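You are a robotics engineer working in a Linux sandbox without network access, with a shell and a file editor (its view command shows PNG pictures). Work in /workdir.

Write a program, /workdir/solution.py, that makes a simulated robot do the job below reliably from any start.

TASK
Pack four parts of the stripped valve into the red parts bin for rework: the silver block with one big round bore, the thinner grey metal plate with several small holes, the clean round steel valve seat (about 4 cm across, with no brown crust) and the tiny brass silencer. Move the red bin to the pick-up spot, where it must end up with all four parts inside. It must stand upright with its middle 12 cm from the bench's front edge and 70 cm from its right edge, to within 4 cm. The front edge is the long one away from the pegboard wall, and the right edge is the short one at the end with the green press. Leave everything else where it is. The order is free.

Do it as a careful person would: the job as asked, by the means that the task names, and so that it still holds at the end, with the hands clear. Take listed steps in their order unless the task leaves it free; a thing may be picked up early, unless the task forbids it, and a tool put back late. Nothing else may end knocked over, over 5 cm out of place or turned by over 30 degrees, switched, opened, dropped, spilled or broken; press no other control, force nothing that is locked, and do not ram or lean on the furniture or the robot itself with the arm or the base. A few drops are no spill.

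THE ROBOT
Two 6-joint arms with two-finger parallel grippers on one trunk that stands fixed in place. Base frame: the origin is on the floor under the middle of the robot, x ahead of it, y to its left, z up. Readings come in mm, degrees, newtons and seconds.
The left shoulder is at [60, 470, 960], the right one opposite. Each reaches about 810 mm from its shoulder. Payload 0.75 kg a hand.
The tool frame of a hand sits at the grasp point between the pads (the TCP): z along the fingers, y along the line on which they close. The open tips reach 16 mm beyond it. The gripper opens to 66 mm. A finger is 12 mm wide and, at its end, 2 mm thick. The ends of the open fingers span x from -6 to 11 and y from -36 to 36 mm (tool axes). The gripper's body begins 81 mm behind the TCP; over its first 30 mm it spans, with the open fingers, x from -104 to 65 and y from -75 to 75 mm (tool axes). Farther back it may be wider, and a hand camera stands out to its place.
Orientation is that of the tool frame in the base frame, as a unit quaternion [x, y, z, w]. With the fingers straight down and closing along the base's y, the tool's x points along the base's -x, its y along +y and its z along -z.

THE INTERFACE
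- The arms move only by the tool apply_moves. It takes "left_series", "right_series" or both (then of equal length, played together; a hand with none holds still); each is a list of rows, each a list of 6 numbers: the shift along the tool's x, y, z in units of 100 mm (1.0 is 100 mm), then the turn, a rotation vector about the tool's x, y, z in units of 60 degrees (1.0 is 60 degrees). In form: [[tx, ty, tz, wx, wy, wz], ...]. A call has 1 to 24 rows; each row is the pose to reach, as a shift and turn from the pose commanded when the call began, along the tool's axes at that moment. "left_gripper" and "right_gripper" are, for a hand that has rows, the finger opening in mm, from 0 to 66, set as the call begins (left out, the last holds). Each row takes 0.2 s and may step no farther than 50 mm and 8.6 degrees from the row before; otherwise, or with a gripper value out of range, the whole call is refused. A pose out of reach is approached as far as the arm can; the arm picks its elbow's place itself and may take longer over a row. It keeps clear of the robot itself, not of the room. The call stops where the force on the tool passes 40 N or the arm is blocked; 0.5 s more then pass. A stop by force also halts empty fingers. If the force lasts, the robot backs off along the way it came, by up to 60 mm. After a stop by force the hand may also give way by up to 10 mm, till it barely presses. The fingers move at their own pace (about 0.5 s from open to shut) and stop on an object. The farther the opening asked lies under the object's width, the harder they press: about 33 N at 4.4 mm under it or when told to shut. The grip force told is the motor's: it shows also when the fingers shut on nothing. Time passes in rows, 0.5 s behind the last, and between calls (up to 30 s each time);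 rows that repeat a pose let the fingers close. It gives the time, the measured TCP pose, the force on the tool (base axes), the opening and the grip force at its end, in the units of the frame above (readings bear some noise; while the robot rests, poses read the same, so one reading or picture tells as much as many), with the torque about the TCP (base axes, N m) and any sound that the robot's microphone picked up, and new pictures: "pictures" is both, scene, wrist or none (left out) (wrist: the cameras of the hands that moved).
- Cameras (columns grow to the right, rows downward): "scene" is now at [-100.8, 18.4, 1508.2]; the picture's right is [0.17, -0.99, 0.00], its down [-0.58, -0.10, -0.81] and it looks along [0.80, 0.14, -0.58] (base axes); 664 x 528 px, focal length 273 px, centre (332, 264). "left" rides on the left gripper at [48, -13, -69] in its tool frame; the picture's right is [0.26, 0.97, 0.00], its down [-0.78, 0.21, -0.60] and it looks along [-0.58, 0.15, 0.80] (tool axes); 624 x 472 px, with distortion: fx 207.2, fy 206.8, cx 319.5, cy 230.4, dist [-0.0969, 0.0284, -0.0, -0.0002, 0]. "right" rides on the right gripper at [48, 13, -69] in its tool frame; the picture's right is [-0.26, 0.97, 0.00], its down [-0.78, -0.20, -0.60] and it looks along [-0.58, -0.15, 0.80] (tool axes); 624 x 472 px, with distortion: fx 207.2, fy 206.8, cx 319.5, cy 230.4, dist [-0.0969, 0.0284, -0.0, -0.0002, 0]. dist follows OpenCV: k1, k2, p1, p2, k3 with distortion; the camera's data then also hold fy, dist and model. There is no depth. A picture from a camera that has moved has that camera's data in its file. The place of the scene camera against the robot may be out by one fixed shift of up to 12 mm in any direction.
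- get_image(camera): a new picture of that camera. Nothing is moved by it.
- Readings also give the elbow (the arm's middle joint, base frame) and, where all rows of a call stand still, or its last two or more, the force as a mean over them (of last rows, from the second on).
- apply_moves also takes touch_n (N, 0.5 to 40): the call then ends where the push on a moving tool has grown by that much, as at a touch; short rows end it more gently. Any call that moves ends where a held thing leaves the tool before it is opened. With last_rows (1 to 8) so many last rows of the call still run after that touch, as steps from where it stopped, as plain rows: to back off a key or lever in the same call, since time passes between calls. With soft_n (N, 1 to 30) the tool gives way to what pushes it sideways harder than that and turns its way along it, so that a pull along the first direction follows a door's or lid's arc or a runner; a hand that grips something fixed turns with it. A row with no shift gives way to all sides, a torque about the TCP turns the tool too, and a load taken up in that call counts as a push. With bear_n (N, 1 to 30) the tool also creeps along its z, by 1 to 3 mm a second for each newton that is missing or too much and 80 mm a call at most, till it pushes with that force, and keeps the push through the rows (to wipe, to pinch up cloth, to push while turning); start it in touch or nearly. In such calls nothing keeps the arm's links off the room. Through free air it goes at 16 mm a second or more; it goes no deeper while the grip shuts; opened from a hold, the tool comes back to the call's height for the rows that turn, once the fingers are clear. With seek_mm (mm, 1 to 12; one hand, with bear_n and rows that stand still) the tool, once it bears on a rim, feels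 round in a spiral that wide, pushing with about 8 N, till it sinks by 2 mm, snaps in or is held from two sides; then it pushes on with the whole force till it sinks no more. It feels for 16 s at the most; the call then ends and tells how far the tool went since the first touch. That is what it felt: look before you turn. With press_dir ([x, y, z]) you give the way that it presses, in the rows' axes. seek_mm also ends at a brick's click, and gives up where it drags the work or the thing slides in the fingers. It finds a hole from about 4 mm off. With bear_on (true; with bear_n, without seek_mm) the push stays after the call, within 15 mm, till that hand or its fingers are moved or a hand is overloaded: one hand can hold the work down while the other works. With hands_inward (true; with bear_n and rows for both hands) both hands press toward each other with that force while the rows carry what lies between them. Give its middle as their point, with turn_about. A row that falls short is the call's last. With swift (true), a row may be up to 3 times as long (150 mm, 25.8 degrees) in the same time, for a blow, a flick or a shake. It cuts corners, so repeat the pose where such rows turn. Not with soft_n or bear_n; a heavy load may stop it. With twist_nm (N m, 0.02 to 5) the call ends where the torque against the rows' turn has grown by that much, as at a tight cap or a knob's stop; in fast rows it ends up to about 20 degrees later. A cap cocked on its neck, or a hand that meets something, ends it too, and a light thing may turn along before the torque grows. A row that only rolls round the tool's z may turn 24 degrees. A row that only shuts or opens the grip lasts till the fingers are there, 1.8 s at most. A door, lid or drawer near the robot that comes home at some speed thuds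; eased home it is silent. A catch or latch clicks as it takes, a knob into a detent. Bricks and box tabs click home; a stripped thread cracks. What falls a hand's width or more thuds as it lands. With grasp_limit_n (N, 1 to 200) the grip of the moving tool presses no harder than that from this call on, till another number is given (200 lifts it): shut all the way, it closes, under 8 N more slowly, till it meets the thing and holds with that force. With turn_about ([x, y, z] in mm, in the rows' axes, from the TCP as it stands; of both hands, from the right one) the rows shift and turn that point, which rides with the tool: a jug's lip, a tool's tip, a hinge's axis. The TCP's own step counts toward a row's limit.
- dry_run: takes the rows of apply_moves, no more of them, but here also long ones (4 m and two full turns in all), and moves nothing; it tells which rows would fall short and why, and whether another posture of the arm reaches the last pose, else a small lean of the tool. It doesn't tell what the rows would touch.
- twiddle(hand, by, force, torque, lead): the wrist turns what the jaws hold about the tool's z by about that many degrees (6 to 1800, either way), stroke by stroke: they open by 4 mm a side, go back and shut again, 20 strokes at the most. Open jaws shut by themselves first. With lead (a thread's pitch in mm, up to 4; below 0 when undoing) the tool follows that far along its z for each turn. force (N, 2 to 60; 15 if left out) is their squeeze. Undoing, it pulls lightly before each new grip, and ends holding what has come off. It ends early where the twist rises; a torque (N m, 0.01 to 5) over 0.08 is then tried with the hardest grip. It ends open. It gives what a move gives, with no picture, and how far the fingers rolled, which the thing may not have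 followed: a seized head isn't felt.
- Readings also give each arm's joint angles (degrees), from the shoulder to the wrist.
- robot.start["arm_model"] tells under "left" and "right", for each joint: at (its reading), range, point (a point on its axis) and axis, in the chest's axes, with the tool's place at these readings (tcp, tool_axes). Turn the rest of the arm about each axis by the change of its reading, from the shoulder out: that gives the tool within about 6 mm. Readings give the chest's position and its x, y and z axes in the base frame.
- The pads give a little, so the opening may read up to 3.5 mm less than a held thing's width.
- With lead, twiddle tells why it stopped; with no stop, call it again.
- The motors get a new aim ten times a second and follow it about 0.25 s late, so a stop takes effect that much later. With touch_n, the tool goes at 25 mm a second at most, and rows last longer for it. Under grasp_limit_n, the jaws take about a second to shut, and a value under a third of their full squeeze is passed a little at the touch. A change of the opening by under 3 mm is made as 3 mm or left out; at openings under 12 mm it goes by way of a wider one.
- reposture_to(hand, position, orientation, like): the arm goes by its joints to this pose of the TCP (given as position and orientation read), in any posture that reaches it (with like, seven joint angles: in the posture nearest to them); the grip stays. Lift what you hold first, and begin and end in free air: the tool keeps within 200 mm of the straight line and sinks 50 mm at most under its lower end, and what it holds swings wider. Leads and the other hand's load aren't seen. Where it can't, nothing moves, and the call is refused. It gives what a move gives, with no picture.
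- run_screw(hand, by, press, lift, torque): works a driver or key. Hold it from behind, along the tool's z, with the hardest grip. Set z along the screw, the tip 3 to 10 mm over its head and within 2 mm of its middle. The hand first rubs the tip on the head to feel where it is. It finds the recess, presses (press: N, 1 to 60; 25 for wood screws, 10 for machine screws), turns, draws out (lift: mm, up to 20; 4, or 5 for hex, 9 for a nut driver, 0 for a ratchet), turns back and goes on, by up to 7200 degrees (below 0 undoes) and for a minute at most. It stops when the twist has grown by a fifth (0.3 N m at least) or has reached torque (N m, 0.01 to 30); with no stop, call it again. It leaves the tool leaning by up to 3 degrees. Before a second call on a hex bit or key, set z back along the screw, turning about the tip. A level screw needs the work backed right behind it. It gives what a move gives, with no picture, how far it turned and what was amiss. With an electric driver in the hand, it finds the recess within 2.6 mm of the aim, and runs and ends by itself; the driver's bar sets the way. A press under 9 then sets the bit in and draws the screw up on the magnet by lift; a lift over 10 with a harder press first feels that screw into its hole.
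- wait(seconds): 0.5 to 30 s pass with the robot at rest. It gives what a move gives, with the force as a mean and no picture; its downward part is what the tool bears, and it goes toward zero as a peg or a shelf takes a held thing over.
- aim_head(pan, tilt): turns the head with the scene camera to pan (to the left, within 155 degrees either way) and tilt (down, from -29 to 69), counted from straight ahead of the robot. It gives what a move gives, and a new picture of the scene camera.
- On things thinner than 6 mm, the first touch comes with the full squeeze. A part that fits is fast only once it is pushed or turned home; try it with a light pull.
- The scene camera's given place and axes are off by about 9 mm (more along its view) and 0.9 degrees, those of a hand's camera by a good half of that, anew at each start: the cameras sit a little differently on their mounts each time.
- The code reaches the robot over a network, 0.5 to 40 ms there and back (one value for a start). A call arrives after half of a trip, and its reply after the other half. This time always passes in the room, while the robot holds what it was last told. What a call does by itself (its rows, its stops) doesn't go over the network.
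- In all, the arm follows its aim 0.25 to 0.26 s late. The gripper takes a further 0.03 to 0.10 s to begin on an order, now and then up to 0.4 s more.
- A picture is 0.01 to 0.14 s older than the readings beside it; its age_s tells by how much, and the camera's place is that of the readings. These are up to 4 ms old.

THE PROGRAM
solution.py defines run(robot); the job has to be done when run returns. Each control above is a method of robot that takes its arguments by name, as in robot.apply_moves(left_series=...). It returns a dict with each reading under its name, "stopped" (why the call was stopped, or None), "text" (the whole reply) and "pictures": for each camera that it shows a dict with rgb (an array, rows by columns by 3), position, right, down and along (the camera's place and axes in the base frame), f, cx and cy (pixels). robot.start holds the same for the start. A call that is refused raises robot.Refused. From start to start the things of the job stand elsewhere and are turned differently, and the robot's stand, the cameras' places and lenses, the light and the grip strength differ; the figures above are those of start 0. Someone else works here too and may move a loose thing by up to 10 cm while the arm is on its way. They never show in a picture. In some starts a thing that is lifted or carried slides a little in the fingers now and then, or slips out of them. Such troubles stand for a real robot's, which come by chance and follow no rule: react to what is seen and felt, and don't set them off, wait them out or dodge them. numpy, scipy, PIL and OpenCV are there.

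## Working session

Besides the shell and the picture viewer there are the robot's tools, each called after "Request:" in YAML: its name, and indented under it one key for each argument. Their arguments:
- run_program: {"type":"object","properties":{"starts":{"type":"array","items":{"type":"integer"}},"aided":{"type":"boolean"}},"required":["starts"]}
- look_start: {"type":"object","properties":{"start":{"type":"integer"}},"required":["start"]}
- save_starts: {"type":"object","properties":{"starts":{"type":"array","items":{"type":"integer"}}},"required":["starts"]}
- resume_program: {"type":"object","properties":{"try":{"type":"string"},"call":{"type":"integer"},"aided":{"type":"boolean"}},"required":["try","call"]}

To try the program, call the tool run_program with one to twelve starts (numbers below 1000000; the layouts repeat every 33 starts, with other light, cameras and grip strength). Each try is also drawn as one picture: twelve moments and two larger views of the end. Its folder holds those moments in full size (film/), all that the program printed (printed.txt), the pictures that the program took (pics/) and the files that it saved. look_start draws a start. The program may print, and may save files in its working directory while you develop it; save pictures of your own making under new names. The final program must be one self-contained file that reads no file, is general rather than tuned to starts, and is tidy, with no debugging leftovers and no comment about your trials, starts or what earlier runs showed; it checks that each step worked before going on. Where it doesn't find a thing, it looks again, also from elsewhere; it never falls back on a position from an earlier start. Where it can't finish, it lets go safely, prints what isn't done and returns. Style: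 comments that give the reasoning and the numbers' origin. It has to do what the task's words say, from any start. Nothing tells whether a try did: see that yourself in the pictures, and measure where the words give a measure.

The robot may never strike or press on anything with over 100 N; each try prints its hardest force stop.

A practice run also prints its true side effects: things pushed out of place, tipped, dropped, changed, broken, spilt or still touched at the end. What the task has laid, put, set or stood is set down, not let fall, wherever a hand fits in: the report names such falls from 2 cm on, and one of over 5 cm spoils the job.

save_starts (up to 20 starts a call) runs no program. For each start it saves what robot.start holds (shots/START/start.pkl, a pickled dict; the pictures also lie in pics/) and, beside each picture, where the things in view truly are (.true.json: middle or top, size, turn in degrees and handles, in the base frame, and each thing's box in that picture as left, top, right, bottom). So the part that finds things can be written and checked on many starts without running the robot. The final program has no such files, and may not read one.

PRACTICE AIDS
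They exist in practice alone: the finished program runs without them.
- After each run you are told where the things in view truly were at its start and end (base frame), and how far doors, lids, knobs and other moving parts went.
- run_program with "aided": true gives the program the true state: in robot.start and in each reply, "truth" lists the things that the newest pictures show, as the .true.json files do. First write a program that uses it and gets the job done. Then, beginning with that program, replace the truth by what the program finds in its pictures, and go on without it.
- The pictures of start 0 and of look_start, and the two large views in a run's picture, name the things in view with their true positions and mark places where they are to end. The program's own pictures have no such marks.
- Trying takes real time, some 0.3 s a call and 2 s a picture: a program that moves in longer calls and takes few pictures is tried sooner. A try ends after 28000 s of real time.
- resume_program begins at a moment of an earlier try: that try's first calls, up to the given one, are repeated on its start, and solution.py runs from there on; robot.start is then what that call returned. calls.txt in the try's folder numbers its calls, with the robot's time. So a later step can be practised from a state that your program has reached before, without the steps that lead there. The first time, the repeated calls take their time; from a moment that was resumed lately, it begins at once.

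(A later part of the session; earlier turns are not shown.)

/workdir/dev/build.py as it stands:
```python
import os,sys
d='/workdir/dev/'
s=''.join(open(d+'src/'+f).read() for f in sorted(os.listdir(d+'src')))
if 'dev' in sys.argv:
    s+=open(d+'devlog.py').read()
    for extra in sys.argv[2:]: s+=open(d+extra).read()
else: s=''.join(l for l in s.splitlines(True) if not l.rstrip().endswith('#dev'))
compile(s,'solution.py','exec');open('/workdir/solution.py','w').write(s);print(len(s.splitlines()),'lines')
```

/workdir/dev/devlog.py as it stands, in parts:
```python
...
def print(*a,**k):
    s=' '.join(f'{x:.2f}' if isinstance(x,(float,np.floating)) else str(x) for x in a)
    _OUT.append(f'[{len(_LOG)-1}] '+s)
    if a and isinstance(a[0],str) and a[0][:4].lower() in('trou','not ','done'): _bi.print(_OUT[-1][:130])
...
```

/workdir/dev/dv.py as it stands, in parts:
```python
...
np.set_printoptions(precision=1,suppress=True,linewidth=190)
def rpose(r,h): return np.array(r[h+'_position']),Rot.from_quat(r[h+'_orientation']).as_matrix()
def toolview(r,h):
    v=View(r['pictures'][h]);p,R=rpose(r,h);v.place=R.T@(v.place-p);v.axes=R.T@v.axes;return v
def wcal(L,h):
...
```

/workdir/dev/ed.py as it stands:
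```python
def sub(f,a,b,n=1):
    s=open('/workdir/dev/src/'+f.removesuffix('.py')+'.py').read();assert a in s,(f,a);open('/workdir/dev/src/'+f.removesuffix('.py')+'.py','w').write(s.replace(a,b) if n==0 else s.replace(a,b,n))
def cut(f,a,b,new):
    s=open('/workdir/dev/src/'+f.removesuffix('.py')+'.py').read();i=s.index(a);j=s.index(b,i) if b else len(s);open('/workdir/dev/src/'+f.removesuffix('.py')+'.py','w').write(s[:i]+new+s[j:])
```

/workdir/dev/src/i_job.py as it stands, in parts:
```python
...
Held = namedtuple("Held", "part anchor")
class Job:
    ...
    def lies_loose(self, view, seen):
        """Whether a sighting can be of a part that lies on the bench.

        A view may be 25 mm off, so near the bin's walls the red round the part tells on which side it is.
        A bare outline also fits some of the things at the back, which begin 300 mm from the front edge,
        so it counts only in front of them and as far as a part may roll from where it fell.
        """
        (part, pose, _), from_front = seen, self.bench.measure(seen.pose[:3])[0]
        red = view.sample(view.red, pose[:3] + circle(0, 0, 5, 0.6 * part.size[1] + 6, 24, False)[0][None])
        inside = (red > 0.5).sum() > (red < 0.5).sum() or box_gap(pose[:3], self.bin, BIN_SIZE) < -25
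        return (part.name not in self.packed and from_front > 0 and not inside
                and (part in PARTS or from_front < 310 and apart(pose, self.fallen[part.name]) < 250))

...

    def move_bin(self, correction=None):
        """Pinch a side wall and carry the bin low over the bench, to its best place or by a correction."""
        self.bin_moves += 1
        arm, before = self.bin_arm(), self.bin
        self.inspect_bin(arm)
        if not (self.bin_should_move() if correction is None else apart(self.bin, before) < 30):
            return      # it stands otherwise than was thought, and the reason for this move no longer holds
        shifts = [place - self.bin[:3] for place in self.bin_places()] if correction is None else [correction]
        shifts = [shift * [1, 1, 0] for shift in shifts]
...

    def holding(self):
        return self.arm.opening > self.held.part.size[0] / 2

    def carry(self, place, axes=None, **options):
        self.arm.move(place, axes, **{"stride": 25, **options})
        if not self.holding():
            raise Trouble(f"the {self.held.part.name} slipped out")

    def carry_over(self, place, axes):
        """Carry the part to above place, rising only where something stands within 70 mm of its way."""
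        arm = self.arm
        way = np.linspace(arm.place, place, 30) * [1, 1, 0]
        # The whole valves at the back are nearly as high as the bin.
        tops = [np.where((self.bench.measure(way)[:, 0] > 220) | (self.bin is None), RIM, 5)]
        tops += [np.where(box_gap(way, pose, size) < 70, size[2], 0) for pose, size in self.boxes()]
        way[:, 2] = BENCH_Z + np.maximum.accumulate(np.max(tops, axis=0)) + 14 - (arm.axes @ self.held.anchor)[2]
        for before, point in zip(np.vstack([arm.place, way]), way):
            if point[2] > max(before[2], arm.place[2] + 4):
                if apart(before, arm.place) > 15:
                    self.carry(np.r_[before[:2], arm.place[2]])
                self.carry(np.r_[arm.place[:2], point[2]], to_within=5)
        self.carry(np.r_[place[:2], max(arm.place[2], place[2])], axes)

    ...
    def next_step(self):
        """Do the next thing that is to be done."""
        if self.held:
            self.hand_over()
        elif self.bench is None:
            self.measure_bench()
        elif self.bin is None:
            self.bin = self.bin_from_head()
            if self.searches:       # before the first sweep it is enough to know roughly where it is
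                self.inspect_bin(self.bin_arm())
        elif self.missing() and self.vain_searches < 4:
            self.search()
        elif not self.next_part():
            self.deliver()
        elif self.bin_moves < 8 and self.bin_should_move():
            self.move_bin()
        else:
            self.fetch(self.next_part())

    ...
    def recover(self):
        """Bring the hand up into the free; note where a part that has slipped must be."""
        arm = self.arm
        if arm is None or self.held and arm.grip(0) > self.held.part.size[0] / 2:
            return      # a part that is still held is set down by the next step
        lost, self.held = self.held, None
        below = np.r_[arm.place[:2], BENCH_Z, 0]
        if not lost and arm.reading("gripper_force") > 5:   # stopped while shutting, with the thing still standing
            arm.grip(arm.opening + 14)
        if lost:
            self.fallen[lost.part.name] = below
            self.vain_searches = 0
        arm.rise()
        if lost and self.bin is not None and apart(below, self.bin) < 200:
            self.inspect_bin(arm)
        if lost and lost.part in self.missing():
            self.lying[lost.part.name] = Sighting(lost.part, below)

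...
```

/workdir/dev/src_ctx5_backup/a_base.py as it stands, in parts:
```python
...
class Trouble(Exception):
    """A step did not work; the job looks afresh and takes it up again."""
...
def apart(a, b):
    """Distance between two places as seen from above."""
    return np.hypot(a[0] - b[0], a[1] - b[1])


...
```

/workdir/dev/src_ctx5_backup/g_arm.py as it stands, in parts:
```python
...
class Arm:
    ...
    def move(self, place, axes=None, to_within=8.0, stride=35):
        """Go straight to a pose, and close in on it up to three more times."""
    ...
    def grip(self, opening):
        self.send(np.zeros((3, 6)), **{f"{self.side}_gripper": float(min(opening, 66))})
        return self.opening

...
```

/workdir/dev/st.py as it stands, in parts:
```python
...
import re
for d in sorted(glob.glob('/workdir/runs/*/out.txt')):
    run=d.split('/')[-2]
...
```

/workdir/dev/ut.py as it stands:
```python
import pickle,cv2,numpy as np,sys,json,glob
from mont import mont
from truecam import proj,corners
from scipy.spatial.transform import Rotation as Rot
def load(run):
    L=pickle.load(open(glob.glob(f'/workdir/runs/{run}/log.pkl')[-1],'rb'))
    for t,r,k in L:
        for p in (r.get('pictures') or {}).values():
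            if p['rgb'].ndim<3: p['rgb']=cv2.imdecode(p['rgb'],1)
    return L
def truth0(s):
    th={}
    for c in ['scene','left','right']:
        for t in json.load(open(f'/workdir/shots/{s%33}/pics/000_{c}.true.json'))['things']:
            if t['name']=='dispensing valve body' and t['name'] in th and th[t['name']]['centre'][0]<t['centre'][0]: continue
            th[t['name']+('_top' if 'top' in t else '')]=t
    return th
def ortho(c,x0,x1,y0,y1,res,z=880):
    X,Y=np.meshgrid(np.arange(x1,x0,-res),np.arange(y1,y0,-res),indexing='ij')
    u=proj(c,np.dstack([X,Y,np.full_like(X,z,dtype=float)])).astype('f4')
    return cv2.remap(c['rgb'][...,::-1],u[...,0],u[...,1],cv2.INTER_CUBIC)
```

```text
truly, at the end (base frame, mm): valve seat middle [371.0, -272.0, 903.0], turned -110.0 degrees; rework bin top [372.0, -236.0, 884.0], turned -169.0 degrees; cylinder block middle [391.0, -234.0, 898.0], turned 95.0 degrees; manifold plate middle [364.0, -193.0, 892.0], turned -77.0 degrees; rework bin middle [372.0, -236.0, 920.0], turned -169.0 degrees; workbench top top [580.0, 100.0, 880.0], turned -90.0 degrees; test record slip middle [325.0, -766.0, 881.0], its own corners [[275.0, -732.0, 880.0], [275.0, -800.0, 880.0], [375.0, -800.0, 880.0], [375.0, -732.0, 880.0]], 100% lying open; test record slip middle [329.0, -838.0, 881.0], its own corners [[279.0, -804.0, 880.0], [279.0, -872.0, 880.0], [379.0, -872.0, 880.0], [379.0, -804.0, 880.0]], 100% lying open; blue rag middle [379.0, -593.0, 881.0], its own corners [[241.0, -476.0, 881.0], [257.0, -714.0, 881.0], [500.0, -702.0, 881.0], [485.0, -464.0, 882.0]], 100% lying open; test record slip middle [325.0, -910.0, 881.0], its own corners [[275.0, -876.0, 880.0], [275.0, -944.0, 881.0], [375.0, -944.0, 880.0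], [375.0, -876.0, 880.0]], 100% lying open; ink pad middle [435.0, -795.0, 886.0], turned -88.0 degrees; rubber stamp middle [440.0, -895.0, 918.0], turned -90.0 degrees; solenoid coil middle [540.0, 575.0, 895.0], turned -80.0 degrees; stem guide block middle [545.0, -730.0, 895.0], turned -82.0 degrees; stem guide block middle [540.0, -815.0, 895.0], turned -96.0 degrees
truly, parts that move: vice jaw slides from 0 (shut) to 80 (open) mm: 0 at the start, 0 to 0 on the way, 0 at the end; vice screw bar turns from 0 (shut) to 200 (open) degrees: 0 at the start, 0 to 0 on the way, 0 at the end; parts scale tare button slides from 0 (shut) to 2 (open) mm: -0 at the start, -0 to -0 on the way, -0 at the end; coil tester switch turns from -25 (shut) to 25 (open) degrees: -25 at the start, -25 to -25 on the way, -25 at the end; bronze bush slides from 0 (shut) to 10 (open) mm: 0 at the start, 0 to 0 on the way, 0 at the end; measure button slides from 0 (shut) to 3 (open) mm: -0 at the start, -0 to -0 on the way, -0 at the end; gland nut turns from 0 (shut) to 360 (open) degrees: 0 at the start, 0 to 0 on the way, 0 at the end; clamp pad slides from 0 (shut) to 3 (open) mm: -0 at the start, -0 to -0 on the way, -0 at the end
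[351] Trouble: the seat is no longer under the hand
[467] Done: the full bin is at the pick-up spot.

start 85: the program ran to its end; ended at 567 s after 473 calls; force stops 0; side effects: none; picture: runs/023_start85/film.png
truly, at the start (base frame, mm): valve seat middle [495.0, -5.0, 899.0], turned -162.0 degrees; rework bin top [354.0, -30.0, 884.0], turned 87.0 degrees; cylinder block middle [446.0, 133.0, 894.0], turned 74.0 degrees; manifold plate middle [423.0, 249.0, 888.0], turned 94.0 degrees; rework bin middle [354.0, -30.0, 920.0], turned 87.0 degrees; workbench top top [580.0, 50.0, 880.0], turned -90.0 degrees; dust cap middle [555.0, -255.0, 948.0], turned -86.0 degrees; coil tester switch middle [528.0, 425.0, 892.0], turned to -25.0 degrees (shut -25.0, open 25.0); dispensing valve body middle [554.0, -255.0, 916.0], turned -86.0 degrees; solenoid coil middle [540.0, 525.0, 895.0], turned -80.0 degrees; parts scale tare button middle [529.0, 655.0, 899.0], slid to -0.0 (shut 0.0, open 2.0); coil tester middle [585.0, 394.0, 902.0], turned -90.0 degrees; solenoid coil middle [595.0, 530.0, 895.0], turned -98.0 degrees; dust cap middle [650.0, -260.0, 948.0], turned -97.0 degrees; dispensing valve body middle [649.0, -260.0, 916.0], turned -97.0 degrees; solenoid coil middle [650.0, 520.0, 895.0], turned -86.0 degrees
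truly, at the end (base frame, mm): valve seat middle [323.0, -287.0, 903.0], turned -64.0 degrees; rework bin top [372.0, -291.0, 884.0], turned 86.0 degrees; cylinder block middle [365.0, -311.0, 898.0], turned -5.0 degrees; manifold plate middle [417.0, -294.0, 892.0], turned 3.0 degrees; rework bin middle [372.0, -291.0, 920.0], turned 86.0 degrees; workbench top top [580.0, 50.0, 880.0], turned -90.0 degrees; blue rag middle [379.0, -643.0, 881.0], its own corners [[241.0, -526.0, 881.0], [257.0, -764.0, 881.0], [500.0, -752.0, 881.0], [485.0, -515.0, 882.0]], 100% lying open; test record slip middle [325.0, -816.0, 881.0], its own corners [[275.0, -782.0, 880.0], [275.0, -850.0, 880.0], [375.0, -850.0, 880.0], [375.0, -782.0, 880.0]], 100% lying open; test record slip middle [329.0, -888.0, 881.0], its own corners [[279.0, -854.0, 880.0], [279.0, -922.0, 880.0], [379.0, -922.0, 880.0], [379.0, -854.0, 880.0]], 100% lying open; ink pad middle [435.0, -845.0, 886.0], turned -88.0 degrees; test record slip middle [325.0, -960.0, 881.0], its own corners [[275.0, -926.0, 880.0], [275.0, -994.0, 881.0], [375.0, -994.0, 880.0], [375.0, -926.0, 880.0]], 100% lying open; parts scale tare button middle [529.0, 655.0, 899.0], slid to -0.0 (shut 0.0, open 2.0); rubber stamp middle [440.0, -945.0, 918.0], turned -90.0 degrees; stem guide block middle [545.0, -780.0, 895.0], turned -82.0 degrees; cross screwdriver middle [555.0, -620.0, 895.0], turned 86.0 degrees; bronze bush middle [540.0, -865.0, 912.0], slid to 0.0 (shut 0.0, open 10.0)
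truly, parts that move: coil tester switch turns from -25 (shut) to 25 (open) degrees: -25 at the start, -25 to -25 on the way, -25 at the end; parts scale tare button slides from 0 (shut) to 2 (open) mm: -0 at the start, -0 to -0 on the way, -0 at the end; vice jaw slides from 0 (shut) to 80 (open) mm: 0 at the start, 0 to 0 on the way, 0 at the end; vice screw bar turns from 0 (shut) to 200 (open) degrees: 0 at the start, 0 to 0 on the way, 0 at the end; gland nut turns from 0 (shut) to 360 (open) degrees: 0 at the start, 0 to 0 on the way, 0 at the end; bronze bush slides from 0 (shut) to 10 (open) mm: 0 at the start, 0 to 0 on the way, 0 at the end; measure button slides from 0 (shut) to 3 (open) mm: -0 at the start, -0 to -0 on the way, -0 at the end; gauge lifting lever turns from 0 (shut) to 48 (open) degrees: -0 at the start, -0 to -0 on the way, -0 at the end
[45] Trouble: the bin is no longer under the hand
[473] Done: the full bin is at the pick-up spot.

start 96: the program ran to its end; ended at 649 s after 536 calls; force stops 0; side effects: none; picture: runs/023_start96/film.png
truly, at the start (base frame, mm): valve seat middle [555.0, 192.0, 899.0], turned -133.0 degrees; rework bin top [436.0, 67.0, 884.0], turned 72.0 degrees; brass silencer middle [491.0, -157.0, 886.0], turned -75.0 degrees; cylinder block middle [367.0, 279.0, 894.0], turned 126.0 degrees; manifold plate middle [515.0, 296.0, 888.0], turned -150.0 degrees; rework bin middle [436.0, 67.0, 920.0], turned 72.0 degrees; workbench top top [630.0, 150.0, 880.0], turned -90.0 degrees; dust cap middle [605.0, -155.0, 948.0], turned -86.0 degrees; dispensing valve body middle [604.0, -155.0, 916.0], turned -86.0 degrees
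truly, at the end (base frame, mm): valve seat middle [374.0, -194.0, 906.0], turned -55.0 degrees; rework bin top [419.0, -207.0, 884.0], turned 77.0 degrees; cylinder block middle [407.0, -222.0, 898.0], turned -13.0 degrees; manifold plate middle [461.0, -216.0, 892.0], turned 169.0 degrees; rework bin middle [419.0, -207.0, 920.0], turned 77.0 degrees; workbench top top [630.0, 150.0, 880.0], turned -90.0 degrees; test record slip middle [375.0, -716.0, 881.0], its own corners [[325.0, -682.0, 880.0], [325.0, -750.0, 880.0], [425.0, -750.0, 880.0], [425.0, -682.0, 880.0]], 100% lying open; test record slip middle [379.0, -788.0, 881.0], its own corners [[329.0, -754.0, 880.0], [329.0, -822.0, 880.0], [429.0, -822.0, 880.0], [429.0, -754.0, 880.0]], 100% lying open; test record slip middle [375.0, -860.0, 881.0], its own corners [[325.0, -826.0, 880.0], [325.0, -894.0, 881.0], [425.0, -894.0, 880.0], [425.0, -826.0, 880.0]], 100% lying open; blue rag middle [429.0, -543.0, 881.0], its own corners [[291.0, -426.0, 881.0], [307.0, -664.0, 881.0], [550.0, -652.0, 881.0], [535.0, -415.0, 882.0]], 100% lying open; ink pad middle [485.0, -745.0, 886.0], turned -88.0 degrees; rubber stamp middle [490.0, -845.0, 918.0], turned -90.0 degrees
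truly, parts that move: vice screw bar turns from 0 (shut) to 200 (open) degrees: 0 at the start, 0 to 0 on the way, 0 at the end; vice jaw slides from 0 (shut) to 80 (open) mm: 0 at the start, 0 to 0 on the way, 0 at the end; coil tester switch turns from -25 (shut) to 25 (open) degrees: -25 at the start, -25 to -25 on the way, -25 at the end; gland nut turns from 0 (shut) to 360 (open) degrees: 0 at the start, 0 to 0 on the way, 0 at the end; measure button slides from 0 (shut) to 3 (open) mm: -0 at the start, -0 to -0 on the way, -0 at the end; clamp pad slides from 0 (shut) to 3 (open) mm: -0 at the start, -0 to -0 on the way, -0 at the end; clamp bar turns from -3 (shut) to 90 (open) degrees: 82 at the start, 82 to 82 on the way, 82 at the end; top tool cabinet drawer slides from 0 (shut) to 475 (open) mm: 0 at the start, 0 to 0 on the way, 0 at the end
[90] Trouble: stopped in row 5 (right hand): the held thing left the tool; the commanded pose is now the measured one
[536] Done: the full bin is at the pick-up spot.
```

```bash
cd /workdir/dev; cat cl.py; python cl.py 023_start31 440 458; python cl.py 023_start76 364 377; grep -E "^\[(4[3-6][0-9])\]" ../runs/023_start31/out.txt | cut -c1-150
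```

```text
from dv import *
L=load(sys.argv[1]);a=int(sys.argv[2]) if len(sys.argv)>2 else 0;b=int(sys.argv[3]) if len(sys.argv)>3 else 999
for i,(t,r,k) in enumerate(L):
    if not a<=i<=b: continue
    h='left' if 'left_series' in k or k.get('camera')=='left' else 'right'
    s=k.get(h+'_series')
    p,R=rpose(r,h); yaw,lean=yaw_and_lean(R)
    print(i,f"{r['t']:.0f}",t[-38:],h[0],p,f'{yaw:.0f}',lean[:2],f"w{r[h+'_grip_width']:.1f}",'F',np.array(r[h+'_force']).round(),(len(s),(np.array(s[-1][:3])*100).round().tolist()) if s else '',str(r.get('stopped'))[:40] if r.get('stopped') else '')
440 548 fetch/take/creep r [326.2 -17.3 919.8] 60 [-0.2  0. ] w53.6 F [-1. -4.  4.] (2, [-0.0, 2.0, 5.0]) 
441 549 fetch/take/creep r [325.9 -16.5 913.9] 60 [0.3 0. ] w53.6 F [1. 2. 6.] (2, [-0.0, -1.0, 5.0]) 
442 550 fetch/take/creep r [329.5 -13.9 912.7] 60 [ 0.3 -0.3] w53.6 F [-10. -15.  -1.] (2, [-5.0, -3.0, -0.0]) 
443 551 fetch/take/creep r [330.5 -13.5 909.5] 60 [ 0.4 -0.2] w53.6 F [-11. -16.  -1.] (2, [-0.0, 1.0, 5.0]) 
444 552 fetch/take/creep r [326.  -19.  900.5] 60 [-1.   0.3] w53.6 F [12. 19.  0.] (3, [7.0, 4.0, -9.0]) 
445 552 fetch/take/sight/look r [326.  -19.  900.5] 60 [-1.   0.3] w53.6 F [12. 19.  0.]  
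446 553 fetch/take/move r [324.5 -17.1 914.8] 60 [-0.2  0.4] w53.6 F [ 1. -0. -8.] (2, [-4.0, 1.0, -20.0]) 
447 554 fetch/take/move r [327.5 -18.3 913.5] 60 [-0.1 -0.2] w53.6 F [12. 21.  0.] (2, [1.0, -5.0, 5.0]) 
448 555 fetch/take/move r [325.7 -16.2 915.5] 60 [ 0.2 -0.1] w53.6 F [ 2.  2. -8.] (2, [-3.0, 6.0, -6.0]) 
449 556 fetch/take/creep r [327.4 -15.8 915.7] 60 [ 0.4 -0. ] w53.6 F [1. 4. 4.] (4, [5.0, -4.0, 26.0]) 
450 558 fetch/take/creep r [327.9 -17.7 910.8] 59 [-0.  -0.2] w53.6 F [ 1. -0.  6.] (2, [0.0, 0.0, 5.0]) 
451 558 fetch/take/creep r [325.3 -16.1 908.1] 60 [-0.  -0.2] w53.6 F [2. 2. 6.] (2, [0.0, 4.0, 2.0]) 
452 558 fetch/take/sight/look r [325.3 -16.1 908.1] 60 [-0.  -0.2] w53.6 F [2. 2. 6.]  
453 560 fetch/take/grip r [325.1 -16.1 907.9] 61 [ 0. -0.] w35.4 F [3. 5. 8.] (3, [0.0, 0.0, 0.0]) 
454 561 fetch/take/carry/move r [323.6 -17.3 925.2] 61 [-0.4  0.4] w17.7 F [ 8. 14.  0.] (5, [-3.0, 0.0, -42.0]) 
455 562 recover/grip r [323.6 -17.2 925.5] 61 [-0.4  0.4] w17.7 F [ 8. 14.  0.] (3, [0.0, 0.0, 0.0]) 
456 564 recover/rise/move r [ 320.7  -22.3 1031.8] 61 [0.  0.2] w17.7 F [-14. -22. -11.] (7, [5.0, 1.0, -88.0]) 
457 566 fetch/locate/view_of/travel/move r [ 312.   -37.7 1052.8] 60 [ 6.3 -3.6] w17.7 F [13. 22.  7.] (3, [23.0, -0.0, -37.0]) 
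458 568 fetch/locate/view_of/grip r [ 311.1  -37.5 1055.4] 60 [ 6.7 -4. ] w65.8 F [ 6. 11. -0.] (3, [0.0, 0.0, 0.0]) 
364 436 fetch/take/creep l [448.7 154.9 934.1] -45 [-8.5 -8.3] w53.8 F [ 1. -0.  6.] (2, [0.0, 0.0, 5.0]) 
365 437 fetch/take/creep l [449.4 153.9 929.2] -45 [-8.4 -8.7] w53.8 F [ 3. -1.  5.] (2, [0.0, 1.0, 5.0]) 
366 438 fetch/take/creep l [449.6 153.7 923.7] -45 [-8.7 -8.3] w53.8 F [-8.  4.  1.] (2, [0.0, 2.0, 5.0]) 
367 439 fetch/take/creep l [450.2 153.5 919.2] -45 [-8.3 -8.3] w53.8 F [-1.  2.  4.] (2, [-0.0, -2.0, 5.0]) 
368 440 fetch/take/creep l [451.6 152.3 915. ] -45 [-8.7 -8.6] w53.8 F [ 2. -1.  6.] (2, [0.0, -1.0, 5.0]) 
369 441 fetch/take/creep l [451.7 151.9 909.5] -45 [-8.4 -8.3] w53.8 F [-6.  5.  3.] (2, [-1.0, 1.0, 4.0]) 
370 442 fetch/take/creep l [452.9 150.9 907.3] -45 [-8.5 -8.5] w53.8 F [ 1. -0.  5.] (2, [1.0, -0.0, 4.0]) 
371 442 fetch/take/sight/look l [452.9 150.9 907.3] -45 [-8.5 -8.5] w53.8 F [ 1. -0.  5.]  
372 443 fetch/take/grip l [453.  150.9 907.1] -45 [-8.4 -8.7] w36.2 F [2. 0. 8.] (3, [0.0, 0.0, 0.0]) 
373 444 fetch/take/carry/move l [452.1 151.2 925. ] -45 [-8.2 -8.5] w37.1 F [ 1.  0. -7.] (5, [-12.0, 0.0, -40.0]) 
374 446 fetch/hand_over/carry_over/carry/move l [ 452.3  151.  1000.5] -45 [-8.1 -8.6] w17.9 F [ -0.  -1. -10.] (5, [-15.0, 0.0, -75.0]) 
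375 447 recover/grip l [ 452.5  150.9 1001. ] -45 [-8.1 -8.6] w17.9 F [ 0. -1. -8.] (3, [0.0, 0.0, 0.0]) 
376 448 recover/rise/move l [ 452.4  150.7 1028.3] -45 [-8.1 -8.6] w17.9 F [  1.  -0. -10.] (3, [-6.0, 0.0, -27.0]) 
377 450 fetch/locate/view_of/travel/move l [ 441.8  160.3 1064.1] -39 [-3.  -3.3] w17.9 F [-17.  14. -12.] (3, [7.0, -1.0, -18.0]) 
[431] sight seat [-0.6 -0.6  1.4  0. ] 0.98
[445] sight seat [-1.5 -0.7  1.3  0. ] 0.90
[445] off [-2.1  0.9 -7.8]
[452] sight seat [ 0.7  0.3 -0.8  0. ] 0.92
[452] off [-0.2 -1.5  0.6]
[453] width 35.40
[454] Trouble: the seat slipped out
[465] Trouble: the seat is not where it was
```

```bash
cd /workdir/dev; cat > t_slips.py <<'EOF'
from dv import *
import re
for d in sorted(glob.glob('/workdir/runs/*/out.txt')):
    run=d.split('/')[-2];t=open(d).read()
    m=[int(x) for x in re.findall(r'\[(\d+)\] Trouble: (?:stopped.*left the tool|the \w+ slipped)',t)]
    if not m or run=='021_start63' or run[:3]<'012': continue
    L=load(run)
    for i in m:
        f=re.findall(r'\[(\d+)\] fetch (\w+)',t);f=[x for x in f if int(x[0])<i];tag,r,k=L[i];h='left' if 'left_series' in k else 'right'
        n='bin' if 'move_bin' in tag else f[-1][1]
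        j=i
        while not ('grip' in L[j][0] and L[j][2].get(h+'_gripper')==0): j-=1
        tn={'seat':'valve seat','block':'cylinder block','plate':'manifold plate','silencer':'brass silencer','bin':'rework bin'}[n]
        after=[x['centre'] for tt,rr,kk in L[i:i+25] if rr.get('pictures') for x in rr.get('truth',[]) if x['name']==tn and 'centre' in x]
        p=np.array(r[h+'_position']);p0=np.array(L[j][1][h+'_position'])
        print(run,i,n,h,tag.replace('fetch/','').replace('/move','')[:32],'dt %.1f'%(r['t']-L[j][1]['t']),'gone %3.0f'%apart(p,p0),'z %.0f'%p[2],'stop' if r['stopped'] else 'NOSTOP','w %.1f'%r[h+'_grip_width'],after and (np.array(after[0])-[*p[:2],880]),after and apart(after[0],after[-1]).round())
EOF
python t_slips.py
```

```text
018_start21 183 plate left hand_over/carry_over/carry dt 4.1 gone   1 z 999 stop w 0.0 [-15.4  16.2   8. ] 0.0
019_start27 324 block left hand_over/carry_over/carry dt 4.5 gone 145 z 935 stop w 0.0 [15.7 55.  14. ] 0.0
019_start27 445 seat left hand_over/carry_over/carry dt 3.5 gone   2 z 996 stop w 0.0 [ 1.5 14.  19. ] 0.0
019_start30 244 plate left hand_over/carry_over/carry dt 3.8 gone   0 z 999 stop w 0.0 [-2.3 -6.8  8. ] 0.0
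019_start31 293 block left hand_over/carry_over/carry dt 3.7 gone   1 z 969 stop w 0.0 [  8.9 -38.9  19. ] 0.0
019_start31 432 seat left hand_over/carry_over/carry dt 5.0 gone 130 z 934 stop w 0.0 [24.9 11.8 19. ] 0.0
020_start37 393 block left _ho2/_drop/carry dt 3.1 gone   1 z 993 stop w 0.0 [-3.2  8.2 19. ] 0.0
020_start55 499 seat left take/carry dt 2.2 gone   1 z 930 stop w 0.0 [ 65.9 -41.9  18. ] 0.0
021_start35 189 bin right move_bin/let_go dt 7.2 gone  64 z 1024 NOSTOP w 26.0 [47.   8.2 40. ] 0.0
022_start63 225 plate right hand_over/carry_over/carry dt 4.2 gone  13 z 1001 stop w 0.0 [-33.4 -31.4   8. ] 0.0
023_start31 454 seat right take/carry dt 1.6 gone   2 z 925 NOSTOP w 17.7 [266.4 188.3  19. ] 2.0
023_start67 231 block left hand_over/carry_over/carry dt 2.8 gone   2 z 930 stop w 0.0 [10.3 11.1 14. ] 0.0
023_start72 379 seat left hand_over/carry_over/carry dt 5.3 gone 138 z 935 stop w 0.0 [43.1 41.9 20. ] 0.0
023_start76 374 seat left hand_over/carry_over/carry dt 3.4 gone   1 z 1000 NOSTOP w 17.9 [-59.3  20.   18. ] 0.0
023_start76 500 seat right pack/carry_over/carry dt 4.8 gone  81 z 932 stop w 0.0 [10.4 -6.5 19. ] 0.0
023_start96 90 bin right move_bin/let_go dt 5.3 gone   3 z 1037 NOSTOP w 26.1 [23.6 59.7 40. ] 4.0
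```

```bash
cd /workdir/dev; cat > e.py <<'EOF'
from ed import *
cut('i_job','    def holding(self)','    def carry_over','''    def holding(self):
        return self.arm.opening > 4     # shut on nothing the fingers read 0, and on the silencer 8

    def carry(self, place, axes=None, **options):
        (part, anchor), width = self.held, self.arm.opening
        self.arm.move(place, axes, **{"stride": 25, **options})
        if not self.holding():
            raise Trouble(f"the {part.name} slipped out")
        if self.arm.opening < width - 8:    # the seat can slide off its disc and hang by its nipple, 20 mm lower
            self.held = Held(part, anchor + 20 * Z)
            raise Trouble(f"the {part.name} has slid in the fingers")

''')
sub('i_job','''        if arm is None or self.held and arm.grip(0) > self.held.part.size[0] / 2:
            return      # a part that is still held is set down by the next step
''','''        if self.held:
            arm.grip(0)     # a stop may have halted the fingers
        if arm is None or self.held and self.holding():
            return      # a part that is still held is set down by the next step
''')
sub('i_job','from_front < 310','from_front < 320')
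sub('i_job','''        A bare outline also fits some of the things at the back, which begin 300 mm from the front edge,
        so it counts only in front of them and as far as a part may roll from where it fell.''','''        A bare outline also fits the small fittings that lie 350 mm from the front edge,
        so it counts only in front of them, and only as far as a part may roll from where it fell.''')
EOF
python e.py; python build.py dev; sed -n '/def take/,/def holding/p' src/i_job.py | head -5 >/dev/null
```

```text
1521 lines
```

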